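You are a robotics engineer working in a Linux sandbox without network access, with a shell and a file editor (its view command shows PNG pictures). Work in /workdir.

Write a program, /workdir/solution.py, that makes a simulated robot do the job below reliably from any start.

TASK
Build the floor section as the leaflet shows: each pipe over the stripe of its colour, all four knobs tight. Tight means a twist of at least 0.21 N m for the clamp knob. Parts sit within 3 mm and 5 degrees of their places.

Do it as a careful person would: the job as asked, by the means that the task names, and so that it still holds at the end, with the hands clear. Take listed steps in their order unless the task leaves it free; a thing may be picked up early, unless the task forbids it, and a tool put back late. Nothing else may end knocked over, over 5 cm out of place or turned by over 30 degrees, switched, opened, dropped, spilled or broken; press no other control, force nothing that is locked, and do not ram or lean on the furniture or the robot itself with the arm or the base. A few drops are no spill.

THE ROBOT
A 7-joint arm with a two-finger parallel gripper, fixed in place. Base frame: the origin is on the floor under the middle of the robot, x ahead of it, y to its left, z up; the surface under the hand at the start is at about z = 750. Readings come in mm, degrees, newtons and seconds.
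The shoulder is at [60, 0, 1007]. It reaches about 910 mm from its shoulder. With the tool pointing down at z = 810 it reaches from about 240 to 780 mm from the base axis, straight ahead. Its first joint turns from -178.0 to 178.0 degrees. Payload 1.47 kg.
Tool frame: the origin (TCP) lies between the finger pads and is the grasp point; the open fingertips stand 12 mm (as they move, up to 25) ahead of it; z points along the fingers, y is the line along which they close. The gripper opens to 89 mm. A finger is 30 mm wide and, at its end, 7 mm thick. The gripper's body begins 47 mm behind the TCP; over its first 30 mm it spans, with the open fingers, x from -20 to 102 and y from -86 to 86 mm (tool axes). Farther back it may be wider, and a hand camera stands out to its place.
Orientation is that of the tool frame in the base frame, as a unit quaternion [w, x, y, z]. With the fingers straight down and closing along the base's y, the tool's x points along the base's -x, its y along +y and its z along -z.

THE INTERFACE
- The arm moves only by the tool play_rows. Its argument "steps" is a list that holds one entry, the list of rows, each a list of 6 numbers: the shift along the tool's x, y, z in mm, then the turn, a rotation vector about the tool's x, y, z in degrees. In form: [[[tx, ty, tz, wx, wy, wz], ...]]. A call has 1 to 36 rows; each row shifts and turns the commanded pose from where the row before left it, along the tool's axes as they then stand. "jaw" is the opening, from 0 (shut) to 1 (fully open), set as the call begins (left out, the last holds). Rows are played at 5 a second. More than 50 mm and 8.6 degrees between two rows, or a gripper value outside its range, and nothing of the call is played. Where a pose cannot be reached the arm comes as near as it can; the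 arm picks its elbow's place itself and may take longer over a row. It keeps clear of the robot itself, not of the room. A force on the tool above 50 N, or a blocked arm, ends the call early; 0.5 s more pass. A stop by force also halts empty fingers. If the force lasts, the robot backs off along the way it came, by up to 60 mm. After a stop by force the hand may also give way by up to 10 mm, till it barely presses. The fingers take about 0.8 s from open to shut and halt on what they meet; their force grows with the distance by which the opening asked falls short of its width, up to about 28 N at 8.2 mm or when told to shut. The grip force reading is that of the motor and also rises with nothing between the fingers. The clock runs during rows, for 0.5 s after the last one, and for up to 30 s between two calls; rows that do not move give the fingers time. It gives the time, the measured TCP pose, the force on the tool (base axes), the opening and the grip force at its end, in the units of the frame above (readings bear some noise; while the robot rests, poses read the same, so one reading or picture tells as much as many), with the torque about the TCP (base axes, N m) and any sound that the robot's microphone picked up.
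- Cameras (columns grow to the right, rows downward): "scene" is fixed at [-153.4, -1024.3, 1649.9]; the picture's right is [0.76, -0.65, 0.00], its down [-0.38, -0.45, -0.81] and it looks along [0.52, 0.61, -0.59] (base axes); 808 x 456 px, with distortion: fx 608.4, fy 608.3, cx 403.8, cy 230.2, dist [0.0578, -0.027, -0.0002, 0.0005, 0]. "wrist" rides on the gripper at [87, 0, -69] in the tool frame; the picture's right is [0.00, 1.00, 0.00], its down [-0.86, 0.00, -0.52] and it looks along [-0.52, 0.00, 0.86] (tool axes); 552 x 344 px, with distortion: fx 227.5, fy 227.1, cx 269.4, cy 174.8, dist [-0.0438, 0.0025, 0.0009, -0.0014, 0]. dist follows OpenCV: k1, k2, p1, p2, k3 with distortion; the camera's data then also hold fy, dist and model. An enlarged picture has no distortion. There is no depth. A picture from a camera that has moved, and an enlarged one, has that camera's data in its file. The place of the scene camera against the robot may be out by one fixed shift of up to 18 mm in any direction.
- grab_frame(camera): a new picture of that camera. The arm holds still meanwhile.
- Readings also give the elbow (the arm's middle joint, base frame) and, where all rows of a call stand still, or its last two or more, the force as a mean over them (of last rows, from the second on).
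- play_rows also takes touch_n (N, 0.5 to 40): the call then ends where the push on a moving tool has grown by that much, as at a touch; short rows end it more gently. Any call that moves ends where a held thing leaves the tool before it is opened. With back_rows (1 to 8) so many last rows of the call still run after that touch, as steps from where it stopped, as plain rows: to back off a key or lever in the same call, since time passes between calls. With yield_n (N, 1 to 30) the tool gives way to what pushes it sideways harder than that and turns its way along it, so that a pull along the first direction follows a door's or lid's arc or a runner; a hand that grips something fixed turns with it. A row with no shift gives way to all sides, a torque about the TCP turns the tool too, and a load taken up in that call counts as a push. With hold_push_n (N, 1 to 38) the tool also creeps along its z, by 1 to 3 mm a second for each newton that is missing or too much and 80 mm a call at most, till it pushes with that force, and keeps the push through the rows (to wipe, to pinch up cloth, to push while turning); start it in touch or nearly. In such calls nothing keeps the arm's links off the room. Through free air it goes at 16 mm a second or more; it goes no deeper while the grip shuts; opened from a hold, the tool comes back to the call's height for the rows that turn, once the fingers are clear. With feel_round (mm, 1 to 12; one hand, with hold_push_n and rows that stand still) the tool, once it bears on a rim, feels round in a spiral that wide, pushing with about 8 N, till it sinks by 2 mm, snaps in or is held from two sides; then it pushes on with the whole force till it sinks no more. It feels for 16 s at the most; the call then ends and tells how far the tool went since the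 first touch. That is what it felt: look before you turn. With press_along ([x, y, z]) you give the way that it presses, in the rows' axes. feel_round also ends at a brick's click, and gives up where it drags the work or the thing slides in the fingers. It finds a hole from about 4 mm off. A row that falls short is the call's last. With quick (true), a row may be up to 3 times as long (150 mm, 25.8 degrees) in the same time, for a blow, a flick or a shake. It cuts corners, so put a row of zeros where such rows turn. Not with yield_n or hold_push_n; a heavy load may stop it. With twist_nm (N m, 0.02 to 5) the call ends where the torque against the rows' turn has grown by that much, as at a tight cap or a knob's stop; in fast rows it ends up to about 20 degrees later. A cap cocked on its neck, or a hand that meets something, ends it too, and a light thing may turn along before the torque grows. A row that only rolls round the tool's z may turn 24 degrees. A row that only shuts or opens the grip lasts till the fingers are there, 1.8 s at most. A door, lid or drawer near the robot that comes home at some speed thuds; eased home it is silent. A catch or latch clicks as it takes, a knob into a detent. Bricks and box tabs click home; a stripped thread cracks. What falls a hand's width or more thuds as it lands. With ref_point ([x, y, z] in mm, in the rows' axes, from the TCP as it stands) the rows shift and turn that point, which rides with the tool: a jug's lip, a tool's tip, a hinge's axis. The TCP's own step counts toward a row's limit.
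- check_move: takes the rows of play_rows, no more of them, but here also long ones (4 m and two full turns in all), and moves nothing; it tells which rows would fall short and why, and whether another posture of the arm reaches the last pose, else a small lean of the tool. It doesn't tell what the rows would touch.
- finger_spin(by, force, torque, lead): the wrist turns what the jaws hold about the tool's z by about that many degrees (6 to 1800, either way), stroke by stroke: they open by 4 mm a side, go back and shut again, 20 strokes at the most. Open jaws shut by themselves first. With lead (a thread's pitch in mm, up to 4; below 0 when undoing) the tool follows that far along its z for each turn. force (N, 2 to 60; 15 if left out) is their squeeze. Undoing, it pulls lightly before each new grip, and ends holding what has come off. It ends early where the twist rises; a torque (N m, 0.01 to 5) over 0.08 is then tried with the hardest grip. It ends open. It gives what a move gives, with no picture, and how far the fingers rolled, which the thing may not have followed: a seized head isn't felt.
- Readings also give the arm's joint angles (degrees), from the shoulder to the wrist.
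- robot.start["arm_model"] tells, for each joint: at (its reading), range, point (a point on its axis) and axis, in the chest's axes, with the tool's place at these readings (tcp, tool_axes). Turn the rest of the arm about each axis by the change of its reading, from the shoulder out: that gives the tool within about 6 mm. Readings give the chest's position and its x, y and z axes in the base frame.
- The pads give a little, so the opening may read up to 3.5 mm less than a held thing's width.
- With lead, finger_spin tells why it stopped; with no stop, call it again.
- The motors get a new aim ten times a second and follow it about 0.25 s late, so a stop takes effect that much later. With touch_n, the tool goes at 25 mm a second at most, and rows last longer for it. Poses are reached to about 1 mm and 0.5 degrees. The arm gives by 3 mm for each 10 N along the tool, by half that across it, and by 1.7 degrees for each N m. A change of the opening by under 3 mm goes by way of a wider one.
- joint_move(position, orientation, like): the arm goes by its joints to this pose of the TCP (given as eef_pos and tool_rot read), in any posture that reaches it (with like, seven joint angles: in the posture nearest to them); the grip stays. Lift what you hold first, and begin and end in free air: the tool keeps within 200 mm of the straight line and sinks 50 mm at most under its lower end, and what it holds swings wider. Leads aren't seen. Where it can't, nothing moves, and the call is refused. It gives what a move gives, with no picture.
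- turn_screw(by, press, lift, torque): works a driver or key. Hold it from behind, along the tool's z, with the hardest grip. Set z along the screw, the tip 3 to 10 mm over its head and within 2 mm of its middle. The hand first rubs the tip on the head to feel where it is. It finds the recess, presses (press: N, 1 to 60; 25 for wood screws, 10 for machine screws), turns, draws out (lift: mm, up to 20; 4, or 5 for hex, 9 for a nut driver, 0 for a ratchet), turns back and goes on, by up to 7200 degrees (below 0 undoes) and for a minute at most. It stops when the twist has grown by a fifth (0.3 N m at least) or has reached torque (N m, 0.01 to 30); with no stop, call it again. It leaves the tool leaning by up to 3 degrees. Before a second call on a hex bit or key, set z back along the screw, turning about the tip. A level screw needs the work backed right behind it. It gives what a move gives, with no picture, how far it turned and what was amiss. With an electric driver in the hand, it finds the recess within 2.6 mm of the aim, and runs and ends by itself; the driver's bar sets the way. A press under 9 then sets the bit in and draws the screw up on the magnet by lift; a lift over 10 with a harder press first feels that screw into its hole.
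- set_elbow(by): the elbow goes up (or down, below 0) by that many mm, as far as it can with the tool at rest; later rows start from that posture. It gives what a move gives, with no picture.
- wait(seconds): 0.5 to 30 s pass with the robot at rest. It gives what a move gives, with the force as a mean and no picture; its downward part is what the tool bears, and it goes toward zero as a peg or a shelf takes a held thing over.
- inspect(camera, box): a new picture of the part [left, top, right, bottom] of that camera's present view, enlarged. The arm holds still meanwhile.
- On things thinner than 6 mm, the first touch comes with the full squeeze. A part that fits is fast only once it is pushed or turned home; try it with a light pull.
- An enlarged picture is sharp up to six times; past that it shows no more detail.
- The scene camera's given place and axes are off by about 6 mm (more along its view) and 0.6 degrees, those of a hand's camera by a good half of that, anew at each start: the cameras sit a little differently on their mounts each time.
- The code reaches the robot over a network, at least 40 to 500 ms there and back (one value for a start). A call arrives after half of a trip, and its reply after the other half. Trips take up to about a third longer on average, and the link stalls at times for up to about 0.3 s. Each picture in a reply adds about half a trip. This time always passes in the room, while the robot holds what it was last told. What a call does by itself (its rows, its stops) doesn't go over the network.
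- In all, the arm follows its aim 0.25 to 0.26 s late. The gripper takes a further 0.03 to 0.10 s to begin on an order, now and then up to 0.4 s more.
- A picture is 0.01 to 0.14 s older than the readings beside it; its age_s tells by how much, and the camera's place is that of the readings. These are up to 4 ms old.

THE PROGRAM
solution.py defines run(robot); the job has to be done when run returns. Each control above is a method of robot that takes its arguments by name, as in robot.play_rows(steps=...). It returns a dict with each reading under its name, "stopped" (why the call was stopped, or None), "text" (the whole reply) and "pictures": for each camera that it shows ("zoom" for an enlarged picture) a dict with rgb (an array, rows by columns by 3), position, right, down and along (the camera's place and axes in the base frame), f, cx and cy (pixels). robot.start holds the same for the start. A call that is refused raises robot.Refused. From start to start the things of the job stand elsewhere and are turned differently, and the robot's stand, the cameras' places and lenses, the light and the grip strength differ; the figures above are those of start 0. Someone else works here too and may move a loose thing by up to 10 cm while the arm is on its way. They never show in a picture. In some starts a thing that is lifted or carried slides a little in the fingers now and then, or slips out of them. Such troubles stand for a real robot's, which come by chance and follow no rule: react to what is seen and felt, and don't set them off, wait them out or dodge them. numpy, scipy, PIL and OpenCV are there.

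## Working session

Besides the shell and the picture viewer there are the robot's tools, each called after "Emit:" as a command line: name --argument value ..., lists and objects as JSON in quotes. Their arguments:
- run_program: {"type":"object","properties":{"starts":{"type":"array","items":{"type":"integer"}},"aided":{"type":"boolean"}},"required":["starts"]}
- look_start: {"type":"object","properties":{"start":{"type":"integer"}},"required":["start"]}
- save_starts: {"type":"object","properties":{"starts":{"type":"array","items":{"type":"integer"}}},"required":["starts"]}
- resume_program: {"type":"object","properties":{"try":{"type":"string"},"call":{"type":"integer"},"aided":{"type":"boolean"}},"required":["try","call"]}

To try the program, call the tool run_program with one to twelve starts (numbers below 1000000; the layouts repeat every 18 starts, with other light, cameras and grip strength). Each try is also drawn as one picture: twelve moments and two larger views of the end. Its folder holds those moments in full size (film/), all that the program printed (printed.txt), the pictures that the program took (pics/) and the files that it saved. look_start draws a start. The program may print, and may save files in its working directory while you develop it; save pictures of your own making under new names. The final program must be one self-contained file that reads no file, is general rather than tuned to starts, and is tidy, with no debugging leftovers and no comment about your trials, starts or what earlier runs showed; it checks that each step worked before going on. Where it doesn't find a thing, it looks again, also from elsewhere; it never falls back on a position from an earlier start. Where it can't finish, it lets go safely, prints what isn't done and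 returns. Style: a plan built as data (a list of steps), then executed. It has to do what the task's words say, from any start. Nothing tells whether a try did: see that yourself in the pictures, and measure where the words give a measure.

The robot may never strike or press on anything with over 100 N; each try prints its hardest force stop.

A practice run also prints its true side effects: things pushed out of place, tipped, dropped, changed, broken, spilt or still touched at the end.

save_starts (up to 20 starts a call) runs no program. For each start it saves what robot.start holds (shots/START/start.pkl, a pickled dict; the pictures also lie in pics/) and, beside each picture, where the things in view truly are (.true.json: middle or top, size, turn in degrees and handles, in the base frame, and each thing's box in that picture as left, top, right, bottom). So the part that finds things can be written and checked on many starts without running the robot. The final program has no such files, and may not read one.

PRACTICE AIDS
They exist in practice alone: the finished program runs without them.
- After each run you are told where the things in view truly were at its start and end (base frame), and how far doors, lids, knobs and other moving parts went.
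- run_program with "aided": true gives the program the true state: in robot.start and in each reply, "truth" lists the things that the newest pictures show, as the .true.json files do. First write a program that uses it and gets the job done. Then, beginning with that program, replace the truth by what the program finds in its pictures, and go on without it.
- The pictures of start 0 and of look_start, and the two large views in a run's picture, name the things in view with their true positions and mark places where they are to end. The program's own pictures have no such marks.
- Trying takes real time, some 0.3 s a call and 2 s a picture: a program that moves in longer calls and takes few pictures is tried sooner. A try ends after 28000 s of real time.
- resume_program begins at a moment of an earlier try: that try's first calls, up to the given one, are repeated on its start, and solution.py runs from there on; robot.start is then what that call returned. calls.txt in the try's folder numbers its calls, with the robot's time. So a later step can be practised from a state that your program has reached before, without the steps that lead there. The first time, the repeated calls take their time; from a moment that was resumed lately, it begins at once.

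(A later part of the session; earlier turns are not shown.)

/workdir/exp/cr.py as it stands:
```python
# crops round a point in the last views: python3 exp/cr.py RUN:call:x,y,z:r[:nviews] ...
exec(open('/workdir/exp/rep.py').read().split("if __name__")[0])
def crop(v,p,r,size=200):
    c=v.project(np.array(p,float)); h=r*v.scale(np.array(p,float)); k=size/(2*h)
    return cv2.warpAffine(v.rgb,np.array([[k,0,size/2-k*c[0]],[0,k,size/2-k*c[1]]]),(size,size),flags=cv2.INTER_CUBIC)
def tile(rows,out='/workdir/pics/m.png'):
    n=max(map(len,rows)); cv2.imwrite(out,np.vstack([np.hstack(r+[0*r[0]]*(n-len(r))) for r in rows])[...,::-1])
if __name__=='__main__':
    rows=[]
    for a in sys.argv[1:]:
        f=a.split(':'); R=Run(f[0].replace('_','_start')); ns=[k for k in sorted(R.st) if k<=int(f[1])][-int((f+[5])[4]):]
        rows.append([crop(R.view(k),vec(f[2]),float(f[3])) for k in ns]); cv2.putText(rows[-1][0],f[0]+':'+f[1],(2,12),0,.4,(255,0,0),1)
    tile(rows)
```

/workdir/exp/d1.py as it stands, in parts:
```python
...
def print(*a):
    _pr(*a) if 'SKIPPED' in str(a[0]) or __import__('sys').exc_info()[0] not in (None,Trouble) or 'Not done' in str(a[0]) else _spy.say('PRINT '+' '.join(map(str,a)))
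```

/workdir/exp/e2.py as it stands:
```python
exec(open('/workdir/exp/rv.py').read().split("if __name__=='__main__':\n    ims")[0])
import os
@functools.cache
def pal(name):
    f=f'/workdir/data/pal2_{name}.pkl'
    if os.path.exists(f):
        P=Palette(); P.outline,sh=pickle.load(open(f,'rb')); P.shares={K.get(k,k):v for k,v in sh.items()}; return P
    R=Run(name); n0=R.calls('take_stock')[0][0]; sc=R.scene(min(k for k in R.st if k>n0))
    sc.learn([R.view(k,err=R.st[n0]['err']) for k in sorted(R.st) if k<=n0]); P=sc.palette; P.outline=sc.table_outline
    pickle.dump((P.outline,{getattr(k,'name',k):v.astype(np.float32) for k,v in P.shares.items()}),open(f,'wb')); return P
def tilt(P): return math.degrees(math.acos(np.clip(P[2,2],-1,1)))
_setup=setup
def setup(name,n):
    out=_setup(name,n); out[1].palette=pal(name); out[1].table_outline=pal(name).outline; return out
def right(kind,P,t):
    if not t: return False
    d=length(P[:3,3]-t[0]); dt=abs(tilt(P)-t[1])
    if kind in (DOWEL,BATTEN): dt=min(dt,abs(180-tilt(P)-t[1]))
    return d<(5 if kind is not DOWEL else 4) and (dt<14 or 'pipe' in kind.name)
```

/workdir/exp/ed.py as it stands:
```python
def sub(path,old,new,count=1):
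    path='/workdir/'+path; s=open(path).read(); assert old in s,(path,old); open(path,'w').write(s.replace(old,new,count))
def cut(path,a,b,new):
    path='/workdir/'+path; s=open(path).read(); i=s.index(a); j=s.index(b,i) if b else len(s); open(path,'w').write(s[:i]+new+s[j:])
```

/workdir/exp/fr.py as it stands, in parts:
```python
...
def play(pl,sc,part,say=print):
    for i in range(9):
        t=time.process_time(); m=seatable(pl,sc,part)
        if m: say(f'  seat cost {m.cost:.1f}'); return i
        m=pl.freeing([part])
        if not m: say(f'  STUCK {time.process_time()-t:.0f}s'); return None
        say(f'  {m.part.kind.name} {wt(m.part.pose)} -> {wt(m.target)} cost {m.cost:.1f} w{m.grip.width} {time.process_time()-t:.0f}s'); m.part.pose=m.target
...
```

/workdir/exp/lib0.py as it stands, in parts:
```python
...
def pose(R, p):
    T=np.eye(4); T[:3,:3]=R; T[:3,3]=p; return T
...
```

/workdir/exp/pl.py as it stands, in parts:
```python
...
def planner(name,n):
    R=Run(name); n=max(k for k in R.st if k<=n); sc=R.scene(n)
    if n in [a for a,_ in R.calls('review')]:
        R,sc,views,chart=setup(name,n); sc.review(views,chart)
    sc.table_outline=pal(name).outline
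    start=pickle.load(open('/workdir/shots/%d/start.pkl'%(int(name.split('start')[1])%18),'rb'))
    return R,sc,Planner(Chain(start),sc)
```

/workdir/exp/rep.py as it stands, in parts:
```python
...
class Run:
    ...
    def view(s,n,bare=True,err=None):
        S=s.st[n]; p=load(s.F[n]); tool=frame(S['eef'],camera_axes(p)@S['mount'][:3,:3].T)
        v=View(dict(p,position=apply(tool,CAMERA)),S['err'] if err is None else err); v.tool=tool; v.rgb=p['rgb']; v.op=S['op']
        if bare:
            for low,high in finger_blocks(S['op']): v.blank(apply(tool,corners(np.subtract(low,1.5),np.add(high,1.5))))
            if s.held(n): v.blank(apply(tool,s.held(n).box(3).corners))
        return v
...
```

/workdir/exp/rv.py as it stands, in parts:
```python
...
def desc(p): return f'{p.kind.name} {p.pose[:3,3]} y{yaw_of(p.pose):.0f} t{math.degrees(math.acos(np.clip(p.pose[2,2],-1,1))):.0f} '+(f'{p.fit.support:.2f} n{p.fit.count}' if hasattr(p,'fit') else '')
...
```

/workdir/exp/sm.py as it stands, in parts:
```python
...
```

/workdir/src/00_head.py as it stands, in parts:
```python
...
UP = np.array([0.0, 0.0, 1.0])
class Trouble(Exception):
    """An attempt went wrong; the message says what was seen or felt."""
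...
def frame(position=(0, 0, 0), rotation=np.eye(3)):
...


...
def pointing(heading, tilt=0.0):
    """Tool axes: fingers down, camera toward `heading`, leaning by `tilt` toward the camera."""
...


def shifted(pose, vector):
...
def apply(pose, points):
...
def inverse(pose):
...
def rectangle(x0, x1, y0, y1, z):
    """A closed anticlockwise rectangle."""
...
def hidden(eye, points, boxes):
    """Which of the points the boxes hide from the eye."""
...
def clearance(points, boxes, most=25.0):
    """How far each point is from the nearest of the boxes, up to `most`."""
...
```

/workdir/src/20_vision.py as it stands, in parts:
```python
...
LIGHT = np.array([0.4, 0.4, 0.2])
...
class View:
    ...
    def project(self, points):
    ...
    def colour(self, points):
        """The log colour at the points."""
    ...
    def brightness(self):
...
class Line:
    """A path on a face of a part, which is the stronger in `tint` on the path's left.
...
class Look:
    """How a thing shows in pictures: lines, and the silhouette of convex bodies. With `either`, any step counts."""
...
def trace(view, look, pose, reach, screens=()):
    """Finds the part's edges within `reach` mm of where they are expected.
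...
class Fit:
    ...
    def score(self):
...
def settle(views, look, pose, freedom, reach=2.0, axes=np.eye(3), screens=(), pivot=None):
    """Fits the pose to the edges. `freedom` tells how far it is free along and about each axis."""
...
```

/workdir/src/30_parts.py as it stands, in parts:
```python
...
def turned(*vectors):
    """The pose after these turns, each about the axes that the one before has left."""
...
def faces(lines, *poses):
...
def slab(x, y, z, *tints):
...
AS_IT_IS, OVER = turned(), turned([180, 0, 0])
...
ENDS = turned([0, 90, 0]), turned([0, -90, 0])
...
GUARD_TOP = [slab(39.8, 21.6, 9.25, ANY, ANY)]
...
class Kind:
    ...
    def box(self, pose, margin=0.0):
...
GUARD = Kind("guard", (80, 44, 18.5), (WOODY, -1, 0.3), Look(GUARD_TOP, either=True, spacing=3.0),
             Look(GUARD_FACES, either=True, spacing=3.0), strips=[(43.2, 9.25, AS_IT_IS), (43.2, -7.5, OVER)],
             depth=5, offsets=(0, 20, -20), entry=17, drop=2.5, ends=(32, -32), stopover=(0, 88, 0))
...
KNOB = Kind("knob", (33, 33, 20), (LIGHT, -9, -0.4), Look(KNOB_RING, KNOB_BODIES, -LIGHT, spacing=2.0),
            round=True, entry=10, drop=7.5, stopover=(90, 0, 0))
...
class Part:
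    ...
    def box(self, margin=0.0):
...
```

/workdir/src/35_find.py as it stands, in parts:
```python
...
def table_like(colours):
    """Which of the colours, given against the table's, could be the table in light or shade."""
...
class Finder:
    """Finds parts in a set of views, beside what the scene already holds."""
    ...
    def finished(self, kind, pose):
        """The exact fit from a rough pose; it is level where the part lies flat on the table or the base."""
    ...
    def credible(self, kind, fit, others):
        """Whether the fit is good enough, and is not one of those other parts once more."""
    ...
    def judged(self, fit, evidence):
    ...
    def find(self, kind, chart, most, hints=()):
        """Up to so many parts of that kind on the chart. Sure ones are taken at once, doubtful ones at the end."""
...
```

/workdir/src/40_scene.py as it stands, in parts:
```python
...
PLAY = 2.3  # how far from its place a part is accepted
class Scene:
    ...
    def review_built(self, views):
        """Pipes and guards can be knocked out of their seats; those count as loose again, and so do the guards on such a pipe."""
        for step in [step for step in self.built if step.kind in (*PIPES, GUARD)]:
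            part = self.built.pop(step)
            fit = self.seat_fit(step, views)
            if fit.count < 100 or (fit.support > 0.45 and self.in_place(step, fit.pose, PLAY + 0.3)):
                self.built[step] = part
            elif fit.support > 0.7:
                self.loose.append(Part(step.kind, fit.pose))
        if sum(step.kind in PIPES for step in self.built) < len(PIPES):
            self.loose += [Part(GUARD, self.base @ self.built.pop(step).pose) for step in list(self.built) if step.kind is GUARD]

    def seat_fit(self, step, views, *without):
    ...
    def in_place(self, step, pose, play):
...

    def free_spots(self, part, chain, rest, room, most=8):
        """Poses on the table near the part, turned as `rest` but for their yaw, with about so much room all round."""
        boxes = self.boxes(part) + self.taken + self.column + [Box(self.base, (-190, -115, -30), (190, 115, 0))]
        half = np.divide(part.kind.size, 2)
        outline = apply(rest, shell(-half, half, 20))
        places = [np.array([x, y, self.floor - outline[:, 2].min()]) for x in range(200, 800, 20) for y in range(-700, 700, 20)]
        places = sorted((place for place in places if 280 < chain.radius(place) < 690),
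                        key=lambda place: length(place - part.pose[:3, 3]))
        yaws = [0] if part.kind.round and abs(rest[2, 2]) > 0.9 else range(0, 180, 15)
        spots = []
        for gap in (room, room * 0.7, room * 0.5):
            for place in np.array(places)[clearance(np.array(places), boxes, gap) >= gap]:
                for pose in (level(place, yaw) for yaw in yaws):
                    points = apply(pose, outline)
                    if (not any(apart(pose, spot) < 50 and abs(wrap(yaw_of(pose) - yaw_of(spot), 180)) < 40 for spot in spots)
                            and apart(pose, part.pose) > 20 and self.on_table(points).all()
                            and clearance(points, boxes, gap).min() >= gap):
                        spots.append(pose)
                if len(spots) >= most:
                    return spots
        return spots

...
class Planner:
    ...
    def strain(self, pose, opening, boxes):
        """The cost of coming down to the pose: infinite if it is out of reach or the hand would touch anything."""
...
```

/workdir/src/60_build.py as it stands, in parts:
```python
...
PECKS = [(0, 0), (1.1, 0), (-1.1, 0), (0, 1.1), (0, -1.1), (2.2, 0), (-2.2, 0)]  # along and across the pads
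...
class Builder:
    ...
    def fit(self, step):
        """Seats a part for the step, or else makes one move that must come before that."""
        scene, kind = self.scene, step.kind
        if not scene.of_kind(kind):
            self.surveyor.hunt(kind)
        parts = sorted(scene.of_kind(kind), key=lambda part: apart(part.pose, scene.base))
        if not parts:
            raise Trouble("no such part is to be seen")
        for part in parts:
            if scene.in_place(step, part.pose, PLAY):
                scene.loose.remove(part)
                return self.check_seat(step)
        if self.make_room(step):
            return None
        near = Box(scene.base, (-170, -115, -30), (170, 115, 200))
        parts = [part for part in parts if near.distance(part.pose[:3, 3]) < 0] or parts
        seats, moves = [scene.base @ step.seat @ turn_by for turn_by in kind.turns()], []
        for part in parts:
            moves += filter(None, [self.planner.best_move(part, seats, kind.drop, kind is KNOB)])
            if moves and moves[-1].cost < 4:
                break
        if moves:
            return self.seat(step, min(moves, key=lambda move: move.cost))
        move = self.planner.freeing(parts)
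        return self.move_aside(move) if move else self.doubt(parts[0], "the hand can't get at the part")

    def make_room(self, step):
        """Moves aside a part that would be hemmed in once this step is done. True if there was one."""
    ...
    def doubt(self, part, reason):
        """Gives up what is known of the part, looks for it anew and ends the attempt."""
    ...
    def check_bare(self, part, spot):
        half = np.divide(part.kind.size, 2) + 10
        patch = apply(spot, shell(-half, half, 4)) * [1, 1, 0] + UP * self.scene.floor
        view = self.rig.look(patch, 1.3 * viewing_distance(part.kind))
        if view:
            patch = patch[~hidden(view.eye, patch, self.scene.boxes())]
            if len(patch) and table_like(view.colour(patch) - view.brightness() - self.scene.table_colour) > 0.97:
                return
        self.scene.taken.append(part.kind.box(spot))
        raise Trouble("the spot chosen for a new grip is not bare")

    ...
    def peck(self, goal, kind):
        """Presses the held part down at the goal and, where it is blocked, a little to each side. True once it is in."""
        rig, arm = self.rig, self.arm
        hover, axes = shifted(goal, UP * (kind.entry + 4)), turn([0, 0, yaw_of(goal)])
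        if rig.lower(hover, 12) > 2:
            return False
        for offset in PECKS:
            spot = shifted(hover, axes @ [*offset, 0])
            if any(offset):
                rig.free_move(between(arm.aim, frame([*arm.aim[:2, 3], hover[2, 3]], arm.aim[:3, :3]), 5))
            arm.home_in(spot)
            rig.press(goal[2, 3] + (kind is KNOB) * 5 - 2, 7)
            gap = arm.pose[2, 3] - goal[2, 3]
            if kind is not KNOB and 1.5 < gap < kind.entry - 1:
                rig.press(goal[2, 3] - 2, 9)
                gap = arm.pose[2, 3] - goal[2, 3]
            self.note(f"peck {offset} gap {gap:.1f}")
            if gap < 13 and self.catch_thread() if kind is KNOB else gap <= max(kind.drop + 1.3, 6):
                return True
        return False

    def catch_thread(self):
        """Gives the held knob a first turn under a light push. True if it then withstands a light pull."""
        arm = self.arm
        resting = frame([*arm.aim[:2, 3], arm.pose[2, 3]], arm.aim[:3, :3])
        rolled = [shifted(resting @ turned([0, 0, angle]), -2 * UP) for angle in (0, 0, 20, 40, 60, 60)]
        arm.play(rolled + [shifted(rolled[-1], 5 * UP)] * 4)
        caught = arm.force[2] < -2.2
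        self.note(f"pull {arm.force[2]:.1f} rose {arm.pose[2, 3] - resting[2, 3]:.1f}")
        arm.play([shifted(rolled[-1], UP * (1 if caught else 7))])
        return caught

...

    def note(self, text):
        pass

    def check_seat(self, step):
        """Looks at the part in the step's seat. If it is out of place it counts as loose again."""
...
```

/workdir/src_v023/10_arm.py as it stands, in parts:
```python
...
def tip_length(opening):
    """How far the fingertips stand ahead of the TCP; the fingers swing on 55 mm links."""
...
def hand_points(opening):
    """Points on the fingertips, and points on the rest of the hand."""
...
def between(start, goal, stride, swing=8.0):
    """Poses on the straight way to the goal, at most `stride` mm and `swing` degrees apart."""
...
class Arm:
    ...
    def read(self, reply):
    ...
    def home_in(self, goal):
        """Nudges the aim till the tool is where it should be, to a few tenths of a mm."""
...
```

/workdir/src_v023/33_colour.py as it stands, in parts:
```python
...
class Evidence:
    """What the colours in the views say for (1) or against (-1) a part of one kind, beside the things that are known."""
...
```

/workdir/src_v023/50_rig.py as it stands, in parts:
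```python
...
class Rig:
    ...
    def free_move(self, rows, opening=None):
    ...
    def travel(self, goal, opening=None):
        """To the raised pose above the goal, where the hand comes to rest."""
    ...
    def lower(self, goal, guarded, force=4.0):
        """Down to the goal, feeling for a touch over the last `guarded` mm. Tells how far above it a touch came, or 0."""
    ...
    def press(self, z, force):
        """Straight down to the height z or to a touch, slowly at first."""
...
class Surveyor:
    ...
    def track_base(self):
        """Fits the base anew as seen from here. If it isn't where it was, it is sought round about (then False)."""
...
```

```bash
cd /workdir; export OMP_NUM_THREADS=1; python3 - <<'EOF'
exec(open('/workdir/exp/ed.py').read())
cut('src/60_build.py','        if view:\n            patch = patch[~hidden','        self.scene.taken.append(part.kind.box(spot))','''        if view:
            boxes, colours = self.scene.boxes(), view.colour(patch) - view.brightness() - self.scene.table_colour
            seen, shaded = np.isfinite(colours[:, 0]) & ~hidden(view.eye, patch, boxes), clearance(patch, boxes, 40) < 40
            if seen.any() and np.mean((table_like(colours) | shaded)[seen]) > 0.97:
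                return
''')
cut('src/60_build.py','        if rig.lower(hover, 12) > 2:','    def catch_thread','''        end = goal[2, 3] + (3 if kind is KNOB else -2)
        if kind is GUARD:  # it is let go just above its seat, where the fingertips can't drag the pipes
            end = goal[2, 3] + self.scene.base[2, 3] + 64 - apply(goal, hand_points(arm.opening)[0])[:, 2].min()
        if rig.lower(hover, 12) > 2:
            return False
        for offset in PECKS:
            spot = shifted(hover, axes @ [*offset, 0])
            if any(offset):
                rig.free_move(between(arm.aim, frame([*arm.aim[:2, 3], hover[2, 3]], arm.aim[:3, :3]), 5))
            arm.home_in(spot)
            rig.press(end, 7)
            if kind is not KNOB and end + 3.5 < arm.pose[2, 3] < goal[2, 3] + kind.entry - 1:
                rig.press(end, 9)
            gap = arm.pose[2, 3] - max(end, goal[2, 3])
            self.note(f"peck {offset} gap {gap:.1f} end {end - goal[2, 3]:.1f}")
            if gap < 10 and self.catch_thread() if kind is KNOB else gap <= max(kind.drop + 1.3, 6):
                return True
        return False

''')
sub('src/60_build.py','''                return self.check_seat(step)
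        if self.make_room(step):''','''                return self.check_seat(step)
            if scene.in_notches(step, part.pose):
                return self.push_home(step, part)
        if self.make_room(step):''')
sub('src/60_build.py','''    def note(self, text):''','''    def push_home(self, step, part):
        """Pushes a pipe along its notches into its place, with the shut fingers against the end that sticks out."""
        rig, scene = self.rig, self.scene
        shift = apply(inverse(scene.base @ step.seat), part.pose[:3, 3])[0]
        side = math.copysign(1, shift)
        tips = step.seat[:3, 3] + [side * (step.kind.size[0] / 2 + 15), 0, -6]
        ends = [frame(tips, pointing(yaw, tilt)) @ frame([0, 0, -tip_length(0)]) for yaw in (0, 180) for tilt in (0,)]
        run_up = frame([shift + side * 8, 0, 0])
        end = min(ends, key=lambda end: self.planner.strain(scene.base @ run_up @ end, 0, scene.boxes()))
        if math.isinf(self.planner.strain(scene.base @ run_up @ end, 0, scene.boxes())):
            self.doubt(part, "the hand can't get at the pipe's end")
        rig.travel(scene.base @ run_up @ end, 0)
        if not self.surveyor.track_base() or rig.lower(scene.base @ run_up @ end, 60) > 3:
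            raise Trouble("the way to the pipe's end is not clear")
        self.arm.home_in(scene.base @ run_up @ end)
        self.arm.play(between(self.arm.aim, self.arm.aim @ inverse(self.arm.pose) @ scene.base @ end, 1.5), touch_n=8)
        rig.free_move([shifted(self.arm.aim, scene.base[:3, 0] * side * 5)])
        scene.loose.remove(part)
        self.check_seat(step)

    def note(self, text):''')
sub('src/60_build.py','''        ends = [frame(tips, pointing(yaw, tilt)) @ frame([0, 0, -tip_length(0)]) for yaw in (0, 180) for tilt in (0,)]
        run_up = frame([shift + side * 8, 0, 0])
        end = min(ends, key=lambda end: self.planner.strain(scene.base @ run_up @ end, 0, scene.boxes()))
        if math.isinf(self.planner.strain(scene.base @ run_up @ end, 0, scene.boxes())):
            self.doubt(part, "the hand can't get at the pipe's end")
''','''        ends, run_up = [frame(tips + UP * tip_length(0), pointing(yaw)) for yaw in (0, 180)], frame([shift + side * 8, 0, 0])
        costs = [self.planner.strain(scene.base @ run_up @ end, 0, scene.boxes()) for end in ends]
        if math.isinf(min(costs)):
            self.doubt(part, "the hand can't get at the pipe's end")
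        end = ends[np.argmin(costs)]
''')
sub('src/40_scene.py','''    def free_spots(self''','''    def in_notches(self, step, pose):
        """Whether the step is a pipe's, and the pose is in its seat but for a shift along it."""
        seat = self.base @ step.seat
        shift = apply(inverse(seat), pose[:3, 3])[0]
        return step.kind in PIPES and abs(shift) < 45 and self.in_place(step, shifted(pose, -shift * seat[:3, 0]), PLAY)

    def free_spots(self''')
sub('src/40_scene.py','''        """Pipes and guards can be knocked out of their seats; those count as loose again, and so do the guards on such a pipe."""
''','''        """Pipes and guards that were knocked out of place count as loose again, and so do the guards if a pipe has to be laid anew."""
''')
sub('src/40_scene.py','''        if sum(step.kind in PIPES for step in self.built) < len(PIPES):
            self.loose += [Part(GUARD, self.base @ self.built.pop(step).pose) for step in list(self.built) if step.kind is GUARD]
''','''            if step.kind in PIPES and step not in self.built and not self.in_notches(step, fit.pose):
                self.loose += [Part(GUARD, self.base @ self.built.pop(guard).pose) for guard in list(self.built) if guard.kind is GUARD]
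''')
sub('src/40_scene.py','''            part = self.built.pop(step)
            fit = self.seat_fit(step, views)
''','''            part = self.built.pop(step, None)
            if part is None:
                continue
            fit = self.seat_fit(step, views)
''')
EOF
grep -E "review|set_down|take knob|DROPPED|PRINT" runs/023_start20/log.txt | awk -F'[# ]' '$2>595 && $2<761' | cut -c1-260;  grep -E "review|set_down|take knob|DROPPED|PRINT" runs/023_start24/log.txt | awk -F'[# ]' '$2>575 && $2<761' | cut -c1-260; grep -E "review|set_down|take |DROPPED|PRINT" runs/023_start19/log.txt | awk -F'[# ]' '$2>720 && $2<882' | cut -c1-260
```

```text
#601 t1049 DROPPED knob from [603.4 522.8 823.4]
#601 t1049 PRINT fit knob 4: harness: the held thing left the tool
#612 t1070 review 5 views at [630.5 588.8] r248 2s GONE [] UNBUILT [] NEW knob [672.5 512.8 759.6] y95 t180 1.00 MISSING []
#622 t1087 review 5 views at [672.5 512.8] r165 3s GONE [] UNBUILT [] NEW knob [672.6 512.9 759.6] y95 t180 0.96 MISSING []
#631 t1118 take knob at [673.1 513.  759.6 122.1 132.3   0. ] cost 4.9 held [ -5.3   0.   19.5   4.  -29.8 -14.6]
#631 t1118 set_down at [ 560.   420.   760.  -122.1 -132.3    0. ] tool [649.2  39.8 779.5  39.9  19.2 -23. ]
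#648 t1150 review 5 views at [559.2 420.1] r165 4s GONE [] UNBUILT [] NEW knob [559.3 419.8 759.6] y155 t180 1.00 MISSING []
#658 t1190 take knob at [ 559.7  420.2  759.6  -39.1 -175.7    0. ] cost 0.8 held [ -0.1  -0.   16.4   0.    0.1 -15.1]
#658 t1190 set_down at [540.  400.  760.  151.9  96.6  -0. ] tool [625.2  39.8 776.4   9.9  -0.1   0.1]
#674 t1222 review 5 views at [540.7 399.2] r165 4s GONE [] UNBUILT [] NEW knob [540.9 399.  759.6] y-55 t180 1.00 MISSING []
#683 t1249 take knob at [ 541.   399.1  759.6 -159.5   83.5    0. ] cost 7.2 held [  3.4  -0.   20.4  42.8   5.5 159.9]
#683 t1249 set_down at [520.  400.  766.5  24.2  90.3 -46.7] tool [608.8  42.8 773.7 -87.9 -60.   -2.1]
#700 t1284 review 5 views at [519.2 400.2] r165 6s GONE [] UNBUILT [] NEW knob [518.5 400.7 766.2] y44 t93 0.89 MISSING []
#709 t1308 take knob at [518.8 400.1 766.2  93.4  25.7  44.9] cost 0.1 held [  1.1   0.   22.  -90.   -0.   -0. ]
#709 t1308 set_down at [540.  400.  766.5  89.4  11.8 -11.8] tool [628.5  39.5 788.  -39.5   9.5  11.5]
#724 t1337 review 5 views at [539.3 399.3] r165 9s GONE [] UNBUILT [] NEW knob [540.  397.5 766.1] y0 t90 0.85 MISSING []
#733 t1370 take knob at [539.4 398.5 766.1  89.   16.3  -7. ] cost 8.5 held [ -3.7   0.   23.6 -90.7  91.  -52.5]
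#733 t1370 set_down at [520. 460. 760.   0.   0.  45.] tool [651.   46.6 775.1 -91.8 -59.9   1.6]
#747 t1401 take knob at [520.9 460.1 760.    0.    0.   45. ] cost 0.0 held [  0.5  -0.   22.3 179.9  -0.1   0.2]
#760 t1420 PRINT fit knob 4: done
#584 t951 take knob at [640.9 411.9 760.1   0.   -0.   45.7] cost 2.0 held [  -0.4   -0.    22.8 -179.3   -0.   -15.8]
#584 t951 set_down at [480.  420.  760.1   0.    0.   45. ] tool [590.2  45.  782.6   0.   -0.  -10.1]
#588 t956 DROPPED knob from [559.2 421.5 845.1]
#588 t956 PRINT fit knob 4: harness: the held thing left the tool
#599 t975 review 5 views at [556.3 373.4] r248 4s GONE [] UNBUILT [] NEW knob [529.7 477.8 759.7] y180 t180 1.00 MISSING []
#609 t995 review 5 views at [529.7 477.8] r165 4s GONE [] UNBUILT [] NEW knob [530.1 477.5 759.7] y-120 t180 1.00 MISSING []
#620 t1036 take knob at [530.2 477.6 759.7 -89.6 156.1   0. ] cost 0.9 held [  0.1   0.   16.3   0.1   0.1 -90. ]
#620 t1036 set_down at [520.  460.  760.1  47.  173.8   0. ] tool [650.2  45.  776.4  14.7  -0.1  -0.1]
#635 t1066 review 5 views at [519.9 460.2] r165 3s GONE [] UNBUILT [] NEW knob [519.9 460.6 759.7] y150 t180 1.00 MISSING []
#644 t1092 take knob at [ 519.9  460.4  759.7  -46.7 -173.8    0. ] cost 7.2 held [   3.7   -0.    19.8  -46.    -0.1 -173.9]
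#644 t1092 set_down at [520.  440.  766.6  35.2  84.9 -35.2] tool [636.2  45.4 773.2 -90.3 -60.3   0.4]
#661 t1123 review 5 views at [519.  439.9] r165 6s GONE [] UNBUILT [] NEW knob [517.2 436.4 766.1] y45 t89 0.81 MISSING []
#672 t1159 take knob at [516.9 436.1 766.1  77.7  45.5  23.3] cost 0.7 held [  0.2   0.   21.3 -69.4  69.5 -69.3]
#672 t1159 set_down at [540.  440.  766.6  41.9 100.8 100.8] tool [650.9  42.5 787.9   2.3   0.    0.2]
#689 t1191 review 5 views at [539.7 441.1] r165 7s GONE [] UNBUILT [] NEW knob [539.2 441.8 765.5] y134 t90 0.82 MISSING []
#698 t1219 take knob at [539.8 441.9 765.5  42.1 100.6 100.6] cost 0.8 held [  0.   -0.   21.7 -90.   -0.   -0. ]
#698 t1219 set_down at [540.  420.  766.6  89.4  11.8 -11.8] tool [641.9  40.9 787.5 -40.9   9.8  11.3]
#715 t1252 review 5 views at [539.7 421.1] r165 4s GONE [] UNBUILT [] NEW knob [544.  420.8 766.5] y1 t91 0.82 MISSING []
#725 t1280 take knob at [544.1 421.9 766.5  89.2  20.3 -19.5] cost 10.8 held [ -2.4  -0.   25.4 -90.5  90.7 -52.6]
#725 t1280 set_down at [520.  460.  760.1   0.    0.   45. ] tool [650.7  46.8 774.8 -91.9 -60.2   1.9]
#737 t1308 take knob at [519.6 458.9 760.1   0.    0.   45. ] cost 0.0 held [  0.6   0.   21.8 179.9   0.    0.1]
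#723 t1256 take knob at [346.9 292.7 760.1  -0.   -0.   -2.4] cost 0.2 held [   0.1   -0.    21.9 -179.9   -0.2   -0.4]
#727 t1264 DROPPED knob from [458.6 -91.2 902.1]
#727 t1264 PRINT fit knob 1: harness: the held thing left the tool
#739 t1285 review 5 views at [451.5 -52.6] r248 5s GONE [] UNBUILT [] NEW knob [454.7 -86.9 868. ] y-144 t1 0.95 MISSING []
#746 t1306 take knob at [ 454.3  -86.9  868.     1.4    0.2 -144.1] cost 0.7 held [  0.3  -0.   22.2 155.9  89.9   0.2]
#759 t1322 PRINT fit knob 1: done
#767 t1339 take knob at [404.8 386.5 760.1  -0.    0.   10.7] cost 0.1 held [  0.6  -0.   22.  179.9   0.3   0.2]
#794 t1376 PRINT fit knob 2: done
#804 t1397 take knob at [350.4  32.4 760.1  -0.   -0.   56.5] cost 2.6 held [  -0.8    0.    22.4 -176.5   23.4  -15.5]
#804 t1397 set_down at [420.  220.  760.1   0.    0.   45. ] tool [418.8  31.4 782.3  -1.5  -0.3 -10.1]
#817 t1421 take knob at [420.  219.7 760.1   0.    0.   45. ] cost 0.0 held [  0.4   0.   22.2 180.   -0.1   0. ]
#828 t1437 PRINT fit knob 3: done
#837 t1458 take knob at [203.8  57.2 760.1  -0.   -0.   38.1] cost 4.0 held [  1.2   0.   22.1 177.2  -0.3 -31.4]
#837 t1458 set_down at [420.  220.  760.1   0.    0.   30. ] tool [428.5  31.4 781.2  -1.6   0.5  20.1]
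#849 t1480 take knob at [420.8 219.8 760.1   0.    0.   30. ] cost 0.0 held [  0.4   0.   21.8 179.8   0.2   0.3]
#881 t1525 PRINT fit knob 4: done
```

```bash
cd /workdir; export OMP_NUM_THREADS=1; python3 exp/sm.py 023 35 27 | cut -c1-700; grep -E "review|set_down|take |DROPPED|PRINT" runs/023_start35/log.txt | awk -F'[# ]' '$2>290 && $2<480' | cut -c1-260; python3 exp/cr.py 023_35:371:593,122,816:70 023_35:381:593,122,816:70 023_35:450:593,122,816:70
```

```text
== 023_start27 t1235 #212 DROP joist from [551 397 890]; 1rev; #245 OK joist 1; #273 joist 3: SLIP; 1rev; #305 OK joist 3; #339 DROP blue pipe from [342 143 900]; 2rev; #386 OK blue pipe 1; 1rev; #404 guard 1: the fingers closed to 0 mm, not to 44; #426 OK guard 1; #458 DROP guard from [ 597 -210  860]; 1rev; #492 OK guard 3; #582 DROP knob from [401 269.  902]; 2rev; #612 set; #638 OK knob 3; 1rev; #669 The floor section is built.
== 023_start35 t1874 #306 DROP guard from [547 130 901]; 4rev; #371 OK guard 1; 4rev; #462 guard 3: no such part is to be seen; 3rev; #522 guard 3: no such part is to be seen; 3rev; #581 guard 3: no such part is to be seen; 3rev; #642 guard 3: no such part is to be seen; 3rev; #702 guard 3: no such part is to be seen; 3rev; #761 guard 3: no such part is to be seen; 3rev; #822 guard 3: no such part is to be seen; 3rev; #882 guard 3: no such part is to be seen; 3rev; #941 guard 3: no such part is to be seen; #942 SKIPPED guard 3; #943 Not done: batten 1, batten 2, knob 1, knob 2
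#295 t486 PRINT fit blue pipe 1: done
#302 t504 take guard at [ 327.4 -281.7  759.2    0.     0.   105.7] cost 0.7 held [  -0.4   -0.    27.1    0.  -179.9   -0. ] TRUE-est [-0.4  0.7 -0.2] tilt 0
#306 t512 DROPPED guard from [547.1 130.1 901.2]
#306 t512 PRINT fit guard 1: harness: the held thing left the tool
#318 t533 review 5 views at [623.2 136.7] r248 10s GONE [] UNBUILT [] NEW guard [592.5 121.6 816. ] y106 t90 0.81 TRUE-est [0.5 0.4 0. ] tilt 90 MISSING []
#328 t558 review 5 views at [592.5 121.6] r165 7s GONE [] UNBUILT [] NEW  MISSING ['guard']
#340 t587 review 5 views at [ 327.4 -281.7] r248 8s GONE [] UNBUILT [] NEW guard [ 61.2 -77.5 784.5] y-157 t106 0.62 TRUE-est [ 445.8 -350.5  -25.5] tilt 0 MISSING []
#350 t608 review 5 views at [ 61.2 -77.5] r165 8s GONE [] UNBUILT [] NEW  MISSING ['guard']
#357 t631 take guard at [ 561.8 -358.6  759.2    0.     0.     1. ] cost 0.7 held [  0.4  -0.   28.3 180.    0.   -0.2] TRUE-est [ 0.2 -0.4 -0.2] tilt 0
#371 t649 PRINT fit guard 1: done
#379 t666 take guard at [ 506.9 -428.7  759.2   -0.    -0.    -1.8] cost 0.8 held [  0.2  -0.   28.5 180.    0.   -0.4] TRUE-est [ 0.1  0.7 -0.2] tilt 0
#393 t683 PRINT fit guard 2: done
#404 t704 review 5 views at [541.6 137.4] r210 8s GONE [] UNBUILT [] NEW  MISSING ['guard']
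#414 t729 review 5 views at [532.9 -42.1] r210 9s GONE [] UNBUILT [] NEW  MISSING ['guard']
#452 t789 review 17 views at [515.   57.6] r365 24s GONE [] UNBUILT [] NEW guard [592.8 121.8 816. ] y148 t90 0.70 TRUE-est [0.2 0.2 0. ] tilt 90 MISSING []
#462 t831 review 5 views at [592.8 121.8] r165 6s GONE [] UNBUILT [] NEW  MISSING ['guard']
#462 t831 PRINT fit guard 3: no such part is to be seen
#472 t853 review 5 views at [541.5 137.8] r210 9s GONE [] UNBUILT [] NEW  MISSING ['guard']
```

View /workdir/pics/m.png

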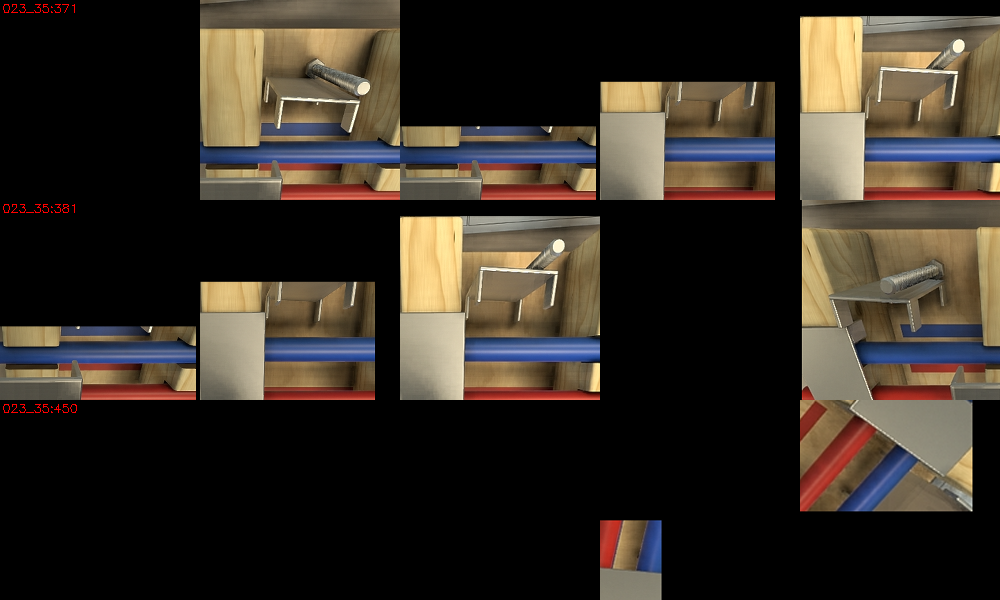

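```bash
cd /workdir; export OMP_NUM_THREADS=1; cat exp/e5.py; cat exp/e3.py; cat exp/mkset.py; cat exp/rv.py
```

```text
exec(open('/workdir/exp/e2.py').read())
S=pickle.load(open('/workdir/data/set.pkl','rb'))
S=[s for s in S if f'{s[0][-2:]}:{s[1]}' in sys.argv[1:] and s[3]]
for name,n,k,t in S:
    kind=K[k]; R,sc,views,chart=setup(name,n); F=Finder(views,sc); F.find(kind,chart,1); F0=Finder(views,sc)
    print(name,n,k,t,'chart',(chart.low+chart.high)/2,chart.high-chart.low,'missing',[k.name for k in KIT if sc.missing(k)],'local',apply(inverse(sc.base),t[0]))
    f=max([f for f in F.fits if right(kind,f.pose,t)],key=Fit.score,default=None)
    if f:
        pts=apply(f.pose,kind.points()); print('   height',pts[:,2].min()-sc.floor,[(getattr(m,'name',m),round(b.distance(pts).min(),1),round(float(b.distance(f.pose[:3,3])),1)) for m,b in sc.things() if b.distance(pts).min()<14])
exec(open('/workdir/exp/e2.py').read())
from multiprocessing import Pool
S=pickle.load(open('/workdir/data/set.pkl','rb'))
S=[s for s in S if not ('pipe' in s[2] and s[0][-2:] in('22','27','25','35') and s[1]>480 and s[0][:3]=='021')]
if len(sys.argv)>1: S=[s for s in S if any(a in (s[2][:3],f'{s[0][-2:]}:{s[1]}') for a in sys.argv[1:])]
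def job(s):
    name,n,k,t=s; kind=K[k]; R,sc,views,chart=setup(name,n); t0=time.time()
    F=Finder(views,sc); ps=F.find(kind,chart,1); F0=Finder(views,sc)
    good=max([f for f in F.fits if right(kind,f.pose,t)],key=Fit.score,default=None)
    f=lambda r:'-' if r is None else f'{r.support:.2f}/{r.fill:.2f}'+('' if F0.possible(kind,r) else '!')
    ok=bool(ps) and right(kind,ps[0].pose,t)
    if ok or (not ps and not t): return None,time.time()-t0
    return f"{k[:3]} {name[-2:]}:{n} {'t%d'%t[1] if t else 'none'} +{f(good)} "+(f"GOT {f(ps[0].fit)} {ps[0].pose[:3,3].round()} t{tilt(ps[0].pose):.0f} d{length(ps[0].pose[:3,3]-t[0]) if t else -1:.0f}" if ps else 'nothing'),time.time()-t0
res=Pool(2).map(job,sorted(S,key=lambda s:(s[2],s[0],s[1])),1)
print('\n'.join(r for r,_ in res if r)); print(len(res),sum(r is None for r,_ in res),np.mean([t for _,t in res]))
# builds the set of searches for a lost part: python3 exp/mkset.py 021 022 ... > data/set.pkl
exec(open('/workdir/exp/rv.py').read().split("if __name__=='__main__':\n    ims")[0])
out=[]
for d in sorted(sum([glob.glob(f'/workdir/runs/{a}_*') for a in sys.argv[1:]],[])):
    name=d.split('/')[-1]; R=Run(name); ks=sorted(R.st); seen=[]
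    takes=[0]+[n for n,_ in R.calls('take') ]+[10**6]
    for n,r in R.calls('review'):
        m=re.match(r'(\d+) views at \[(.*?)\] r(\d+)',r); nv=int(m[1]); c=vec(m[2]); rad=float(m[3])
        if nv>5 or n not in R.st or n<takes[1]: continue
        sc=R.scene(n); a=max(t for t in takes if t<=n); b=min(t for t in takes if t>n)
        T={}
        for k in sorted((k for k in ks if a+8<k<b-3),key=lambda k:-abs(k-n)):
            for t in R.st[k]['truth'] or []: T[t['name']+str(np.round(np.array(t['centre'])/8))]=t
        known=sc.loose+[Part(p.kind,sc.base@p.pose) for p in sc.built.values()]
        for kind in KIT:
            if sc.missing(kind)<=0: continue
            ts=[t for t in T.values() if t['name'].endswith(kind.name) and not any(p.kind is kind and length(p.pose[:3,3]-t['centre'])<9 for p in known)]
            ts=[t for t in ts if (np.abs(np.array(t['centre'][:2])-c)<rad).all()]
            t=ts[-1] if ts else None
            key=(kind.name,t and tuple(np.round(np.array(t['centre'])/8)),rad>200, bool(t) and length(np.array(t['centre'][:2])-c)<60)
            if seen.count(key)>=(1 if t else 2): continue
            seen.append(key); out.append((name,n,kind.name,t and (t['centre'],t['tilt'],t['yaw'])))
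pickle.dump(out,open('/workdir/data/set.pkl','wb'))
import collections; print(len(out),collections.Counter((k,bool(t)) for _,_,k,t in out))
# replays a review: RUN call [n views]
exec(open('/workdir/exp/rep.py').read().split("if __name__")[0])
import time
def desc(p): return f'{p.kind.name} {p.pose[:3,3]} y{yaw_of(p.pose):.0f} t{math.degrees(math.acos(np.clip(p.pose[2,2],-1,1))):.0f} '+(f'{p.fit.support:.2f} n{p.fit.count}' if hasattr(p,'fit') else '')
def setup(name,n):
    R=Run(name); m=re.search(rf'^#{n} t\d+ review (\d+) views at \[(.*?)\] r(\d+)',R.log,re.M)
    ns=[k for k in sorted(R.st) if k<=n][-(int(m[1]) if m else 5):]; sc=R.scene(ns[-1]); views=[R.view(k) for k in ns]
    c,r=(vec(m[2]),float(m[3])) if m else (np.mean([v.ground(v.centre,765)[:2] for v in views],axis=0),170)
    return R,sc,views,Chart(views,c-r,c+r,sc.leaflet)
def paint(views,sc,before=()):
    ims=[]
    for v in views:
        im=v.rgb.copy()
        for p in sc.loose: draw(v,p.look(),p.pose,(0,255,255) if p in before else (0,255,0),im)
        ims.append(im)
    return ims
if __name__=='__main__':
    ims=[]
    for n in sys.argv[2:]:
        R,sc,views,chart=setup(sys.argv[1],int(n)); before=list(sc.loose); print('missing',[k.name for k in KIT if sc.missing(k)]); t=time.time()
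        sc.review(views,chart); print(f'{time.time()-t:.0f}s gone',[desc(p) for p in before if p not in sc.loose],'new',[desc(p) for p in sc.loose if p not in before],'missing',[k.name for k in KIT if sc.missing(k)])
        ims+=paint(views,sc,before)[:6]; ims+=[0*ims[0]]*(-len(ims)%3)
    sheet(ims,3,.95)
```

```bash
cd /workdir; export OMP_NUM_THREADS=1; cat > exp/q.py <<'EOF'
exec(open('/workdir/exp/e2.py').read())
R,sc,views,chart=setup('023_start35',318); F=Finder(views,sc); P=F.find(GUARD,chart,1)[0].pose; print(wt(P))
ims=[]
for n in (318,328,404,462,472):
    R,sc,views,chart=setup('023_start35',n); F=Finder(views,sc); ev=Evidence(views,sc,GUARD); f=F.judged(F.finished(GUARD,P),ev)
    got=F.find(GUARD,chart,1)
    print(n,wt(f.pose),f'{f.support:.2f} {f.count} fill {f.fill:.2f} score {f.score():.2f}',Finder(views,sc).credible(GUARD,f,[]),[desc(p) for p in got],[round(settle([v],GUARD.all_round,f.pose,[.1]*6,1,screens=sc.boxes()).support,2) for v in views])
    if n==328:
        for v in views:
            im=cv2.resize(v.rgb,None,fx=3,fy=3,interpolation=cv2.INTER_CUBIC); pts,nr,sp,sh=trace(v,GUARD.all_round,f.pose,1,sc.boxes())
            for u,s in zip(v.project(apply(f.pose,pts)),sh): cv2.circle(im,tuple(np.round((u*3+1)*16).astype(int)),20,(0,255,0) if s else (255,0,0),-1,cv2.LINE_AA,4)
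            c=(v.project(f.pose[:3,3]+UP*20)*3).astype(int); ims.append(cv2.getRectSubPix(im,(360,360),(float(c[0]),float(c[1]))))
ims.append(0*ims[0]); cv2.imwrite('/workdir/pics/m.png',np.vstack([np.hstack(ims[:3]),np.hstack(ims[3:])])[...,::-1])
EOF
python3 exp/q.py
```

```text
[592.5 121.6 816.  124.4  -6.2 124.4]
318 [592.5 121.6 816.  124.4  -6.2 124.4] 0.81 390 fill 0.01 score 0.81 True ['guard [592.5 121.6 816. ] y-74 t90 0.81 n390'] [0.87, 0.83, 0.98, 0.86, 0.7]
328 [592.5 121.8 816.  124.5  -5.8 124.5] 0.58 394 fill 0.01 score 0.58 False [] [0.6, 0.6, 0.52, 0.61, 0.55]
404 [593.  121.6 816.  124.8  -5.3 124.8] 0.61 310 fill 0.01 score 0.61 False [] [0.56, 0.48, 0.59, 0.71, 0.71]
462 [592.5 121.8 816.  124.5  -5.8 124.5] 0.60 394 fill 0.01 score 0.60 False [] [0.63, 0.58, 0.62, 0.62, 0.55]
472 [593.2 121.5 816.  124.7  -5.5 124.7] 0.60 310 fill 0.01 score 0.60 False [] [0.55, 0.56, 0.63, 0.75, 0.75]
```

View /workdir/pics/m.png

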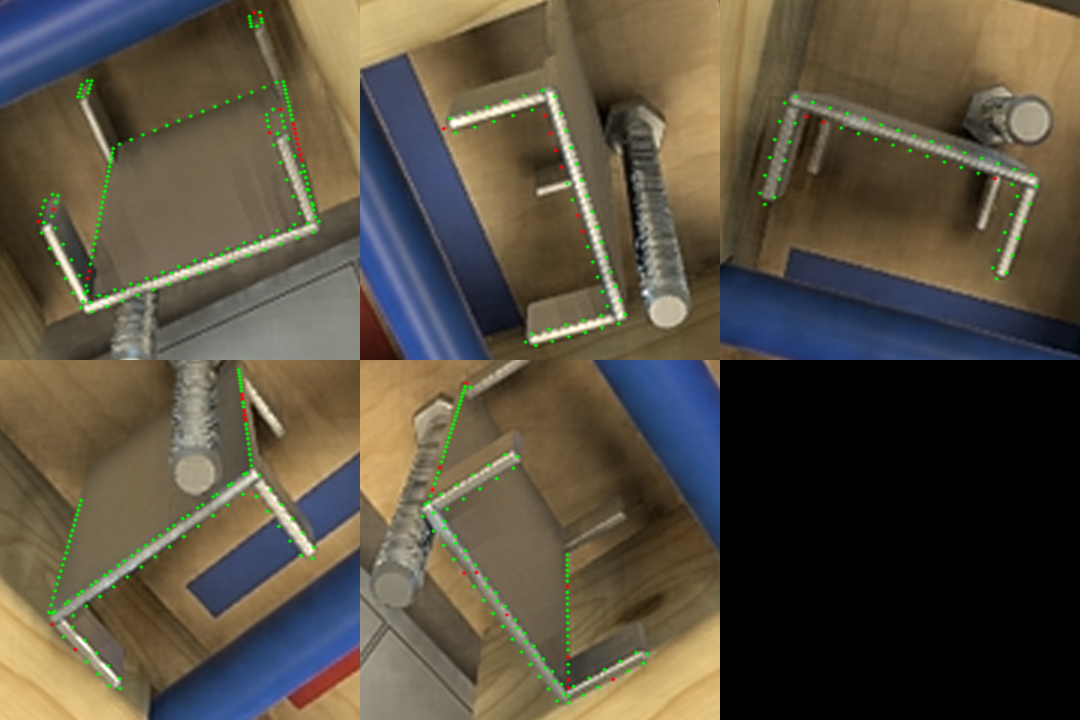

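```bash
cd /workdir; export OMP_NUM_THREADS=1; cat > exp/q.py <<'EOF'
exec(open('/workdir/exp/e2.py').read())
R,sc,views,chart=setup('023_start35',328); P=tw(np.array([592.5,121.8,816.,124.5,-5.8,124.5])); F=Finder(views,sc); P=F.finished(GUARD,P).pose
s=np.sign(P[2,0]); 
for v in views[:5]:
    z=np.arange(4,12,.5); pts=np.array([[[40*s,y,zz] for y in np.arange(-14,14,1.)] for zz in z]); print('plate',(np.nanmean(v.colour(apply(P,pts))@LIGHT,axis=1)*10-40).round().astype(int))
for sg in (1,-1):
  for v in views[:5]:
    y=np.arange(17,25,.5); pts=np.array([[[40*s,sg*yy,zz] for zz in np.arange(-7,4,1.)] for yy in y]); print('leg',sg,(np.nanmean(v.colour(apply(P,pts))@LIGHT,axis=1)*10-40).round().astype(int))
print(z,y)
def model(t,w,top,tl):
    legs=[Line(rectangle(x,x+12,y,y+tl,9.25)) for x in (-40,28) for y in (-w,w-tl)]
    end=Line(np.array([[x,y,40] for x,y in [(-top,-w),(9.25,-w),(9.25,-w+tl),(-top+t,-w+tl),(-top+t,w-tl),(9.25,w-tl),(9.25,w),(-top,w),(-top,-w)]]))
    return Look(GUARD_TOP+faces([slab(39.8,21.6,-top+t)]+legs,OVER)+faces([end],ENDS[0],turned([0,0,180])@ENDS[0]),either=True,spacing=3.)
for t,w,tl in itertools.product((1.2,1.5,2,2.5),(21.6,22),(1.2,1.5,2)):
    f=settle(views,model(t,w,9.25,tl),P,[2,2,2,2,2,2],1.5,screens=sc.boxes()); print(t,w,tl,round(f.support,2),end=' | ')
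EOF
python3 exp/q.py
```

```text
plate [ 8  8  8  8  8  8  8 11 13 13 12  9  7  6  6  6]
plate [ 4  4  4  4  4  5  5  8 12 14 12 10  7  6  6  6]
plate [ 2  2  3  3  3  3  4  7 10 11  9  7  7  7  6  4]
plate [ 5  5  5  5  5  5  7 10 12 11  9  8  7  7  7  8]
plate [ 7  7  7  7  7  8  9 11 10  9  8  8  8  8  8  8]
leg 1 [ 2  2  2  3  3  5 10 14 14 12  7  4  3  3  3  2]
leg 1 [ 8  8  8  8  8  9 12 14 14 12  7  5  5  5  5  5]
leg 1 [ 5  5  5  5  5  5  6 10 12 13 10  6  4  4  4  4]
leg 1 [ 6  6  6  6  6  7  9 12 14 14 12  8  7  7  7  7]
leg 1 [ 7  7  7  7  7  7  8 10 11 12 10  8  8  8  8  8]
leg -1 [ 7  7  7  7  7  7  9 12 12 11  7  6  6  7  8  8]
leg -1 [ 7  7  7  7  6  6  9 13 15 14 10  8  7  7  8  8]
leg -1 [ 0  0  3  5  5  6  8  9  8  6  3  2  2  1 -1  1]
leg -1 [ 7  7  7  7  7 10 13 13 11 10  9  9 10 10 11 11]
leg -1 [ 4  4  5  5  5  8 11 11  9  9 10 11 11 11 11 11]
[ 4.   4.5  5.   5.5  6.   6.5  7.   7.5  8.   8.5  9.   9.5 10.  10.5 11.  11.5] [17.  17.5 18.  18.5 19.  19.5 20.  20.5 21.  21.5 22.  22.5 23.  23.5 24.  24.5]
1.2 21.6 1.2 0.72 | 1.2 21.6 1.5 0.73 | 1.2 21.6 2 0.68 | 1.2 22 1.2 0.67 | 1.2 22 1.5 0.68 | 1.2 22 2 0.72 | 1.5 21.6 1.2 0.73 | 1.5 21.6 1.5 0.75 | 1.5 21.6 2 0.68 | 1.5 22 1.2 0.66 | 1.5 22 1.5 0.67 | 1.5 22 2 0.71 | 2 21.6 1.2 0.7 | 2 21.6 1.5 0.73 | 2 21.6 2 0.68 | 2 22 1.2 0.64 | 2 22 1.5 0.68 | 2 22 2 0.71 | 2.5 21.6 1.2 0.64 | 2.5 21.6 1.5 0.64 | 2.5 21.6 2 0.61 | 2.5 22 1.2 0.61 | 2.5 22 1.5 0.59 | 2.5 22 2 0.63 | 
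```

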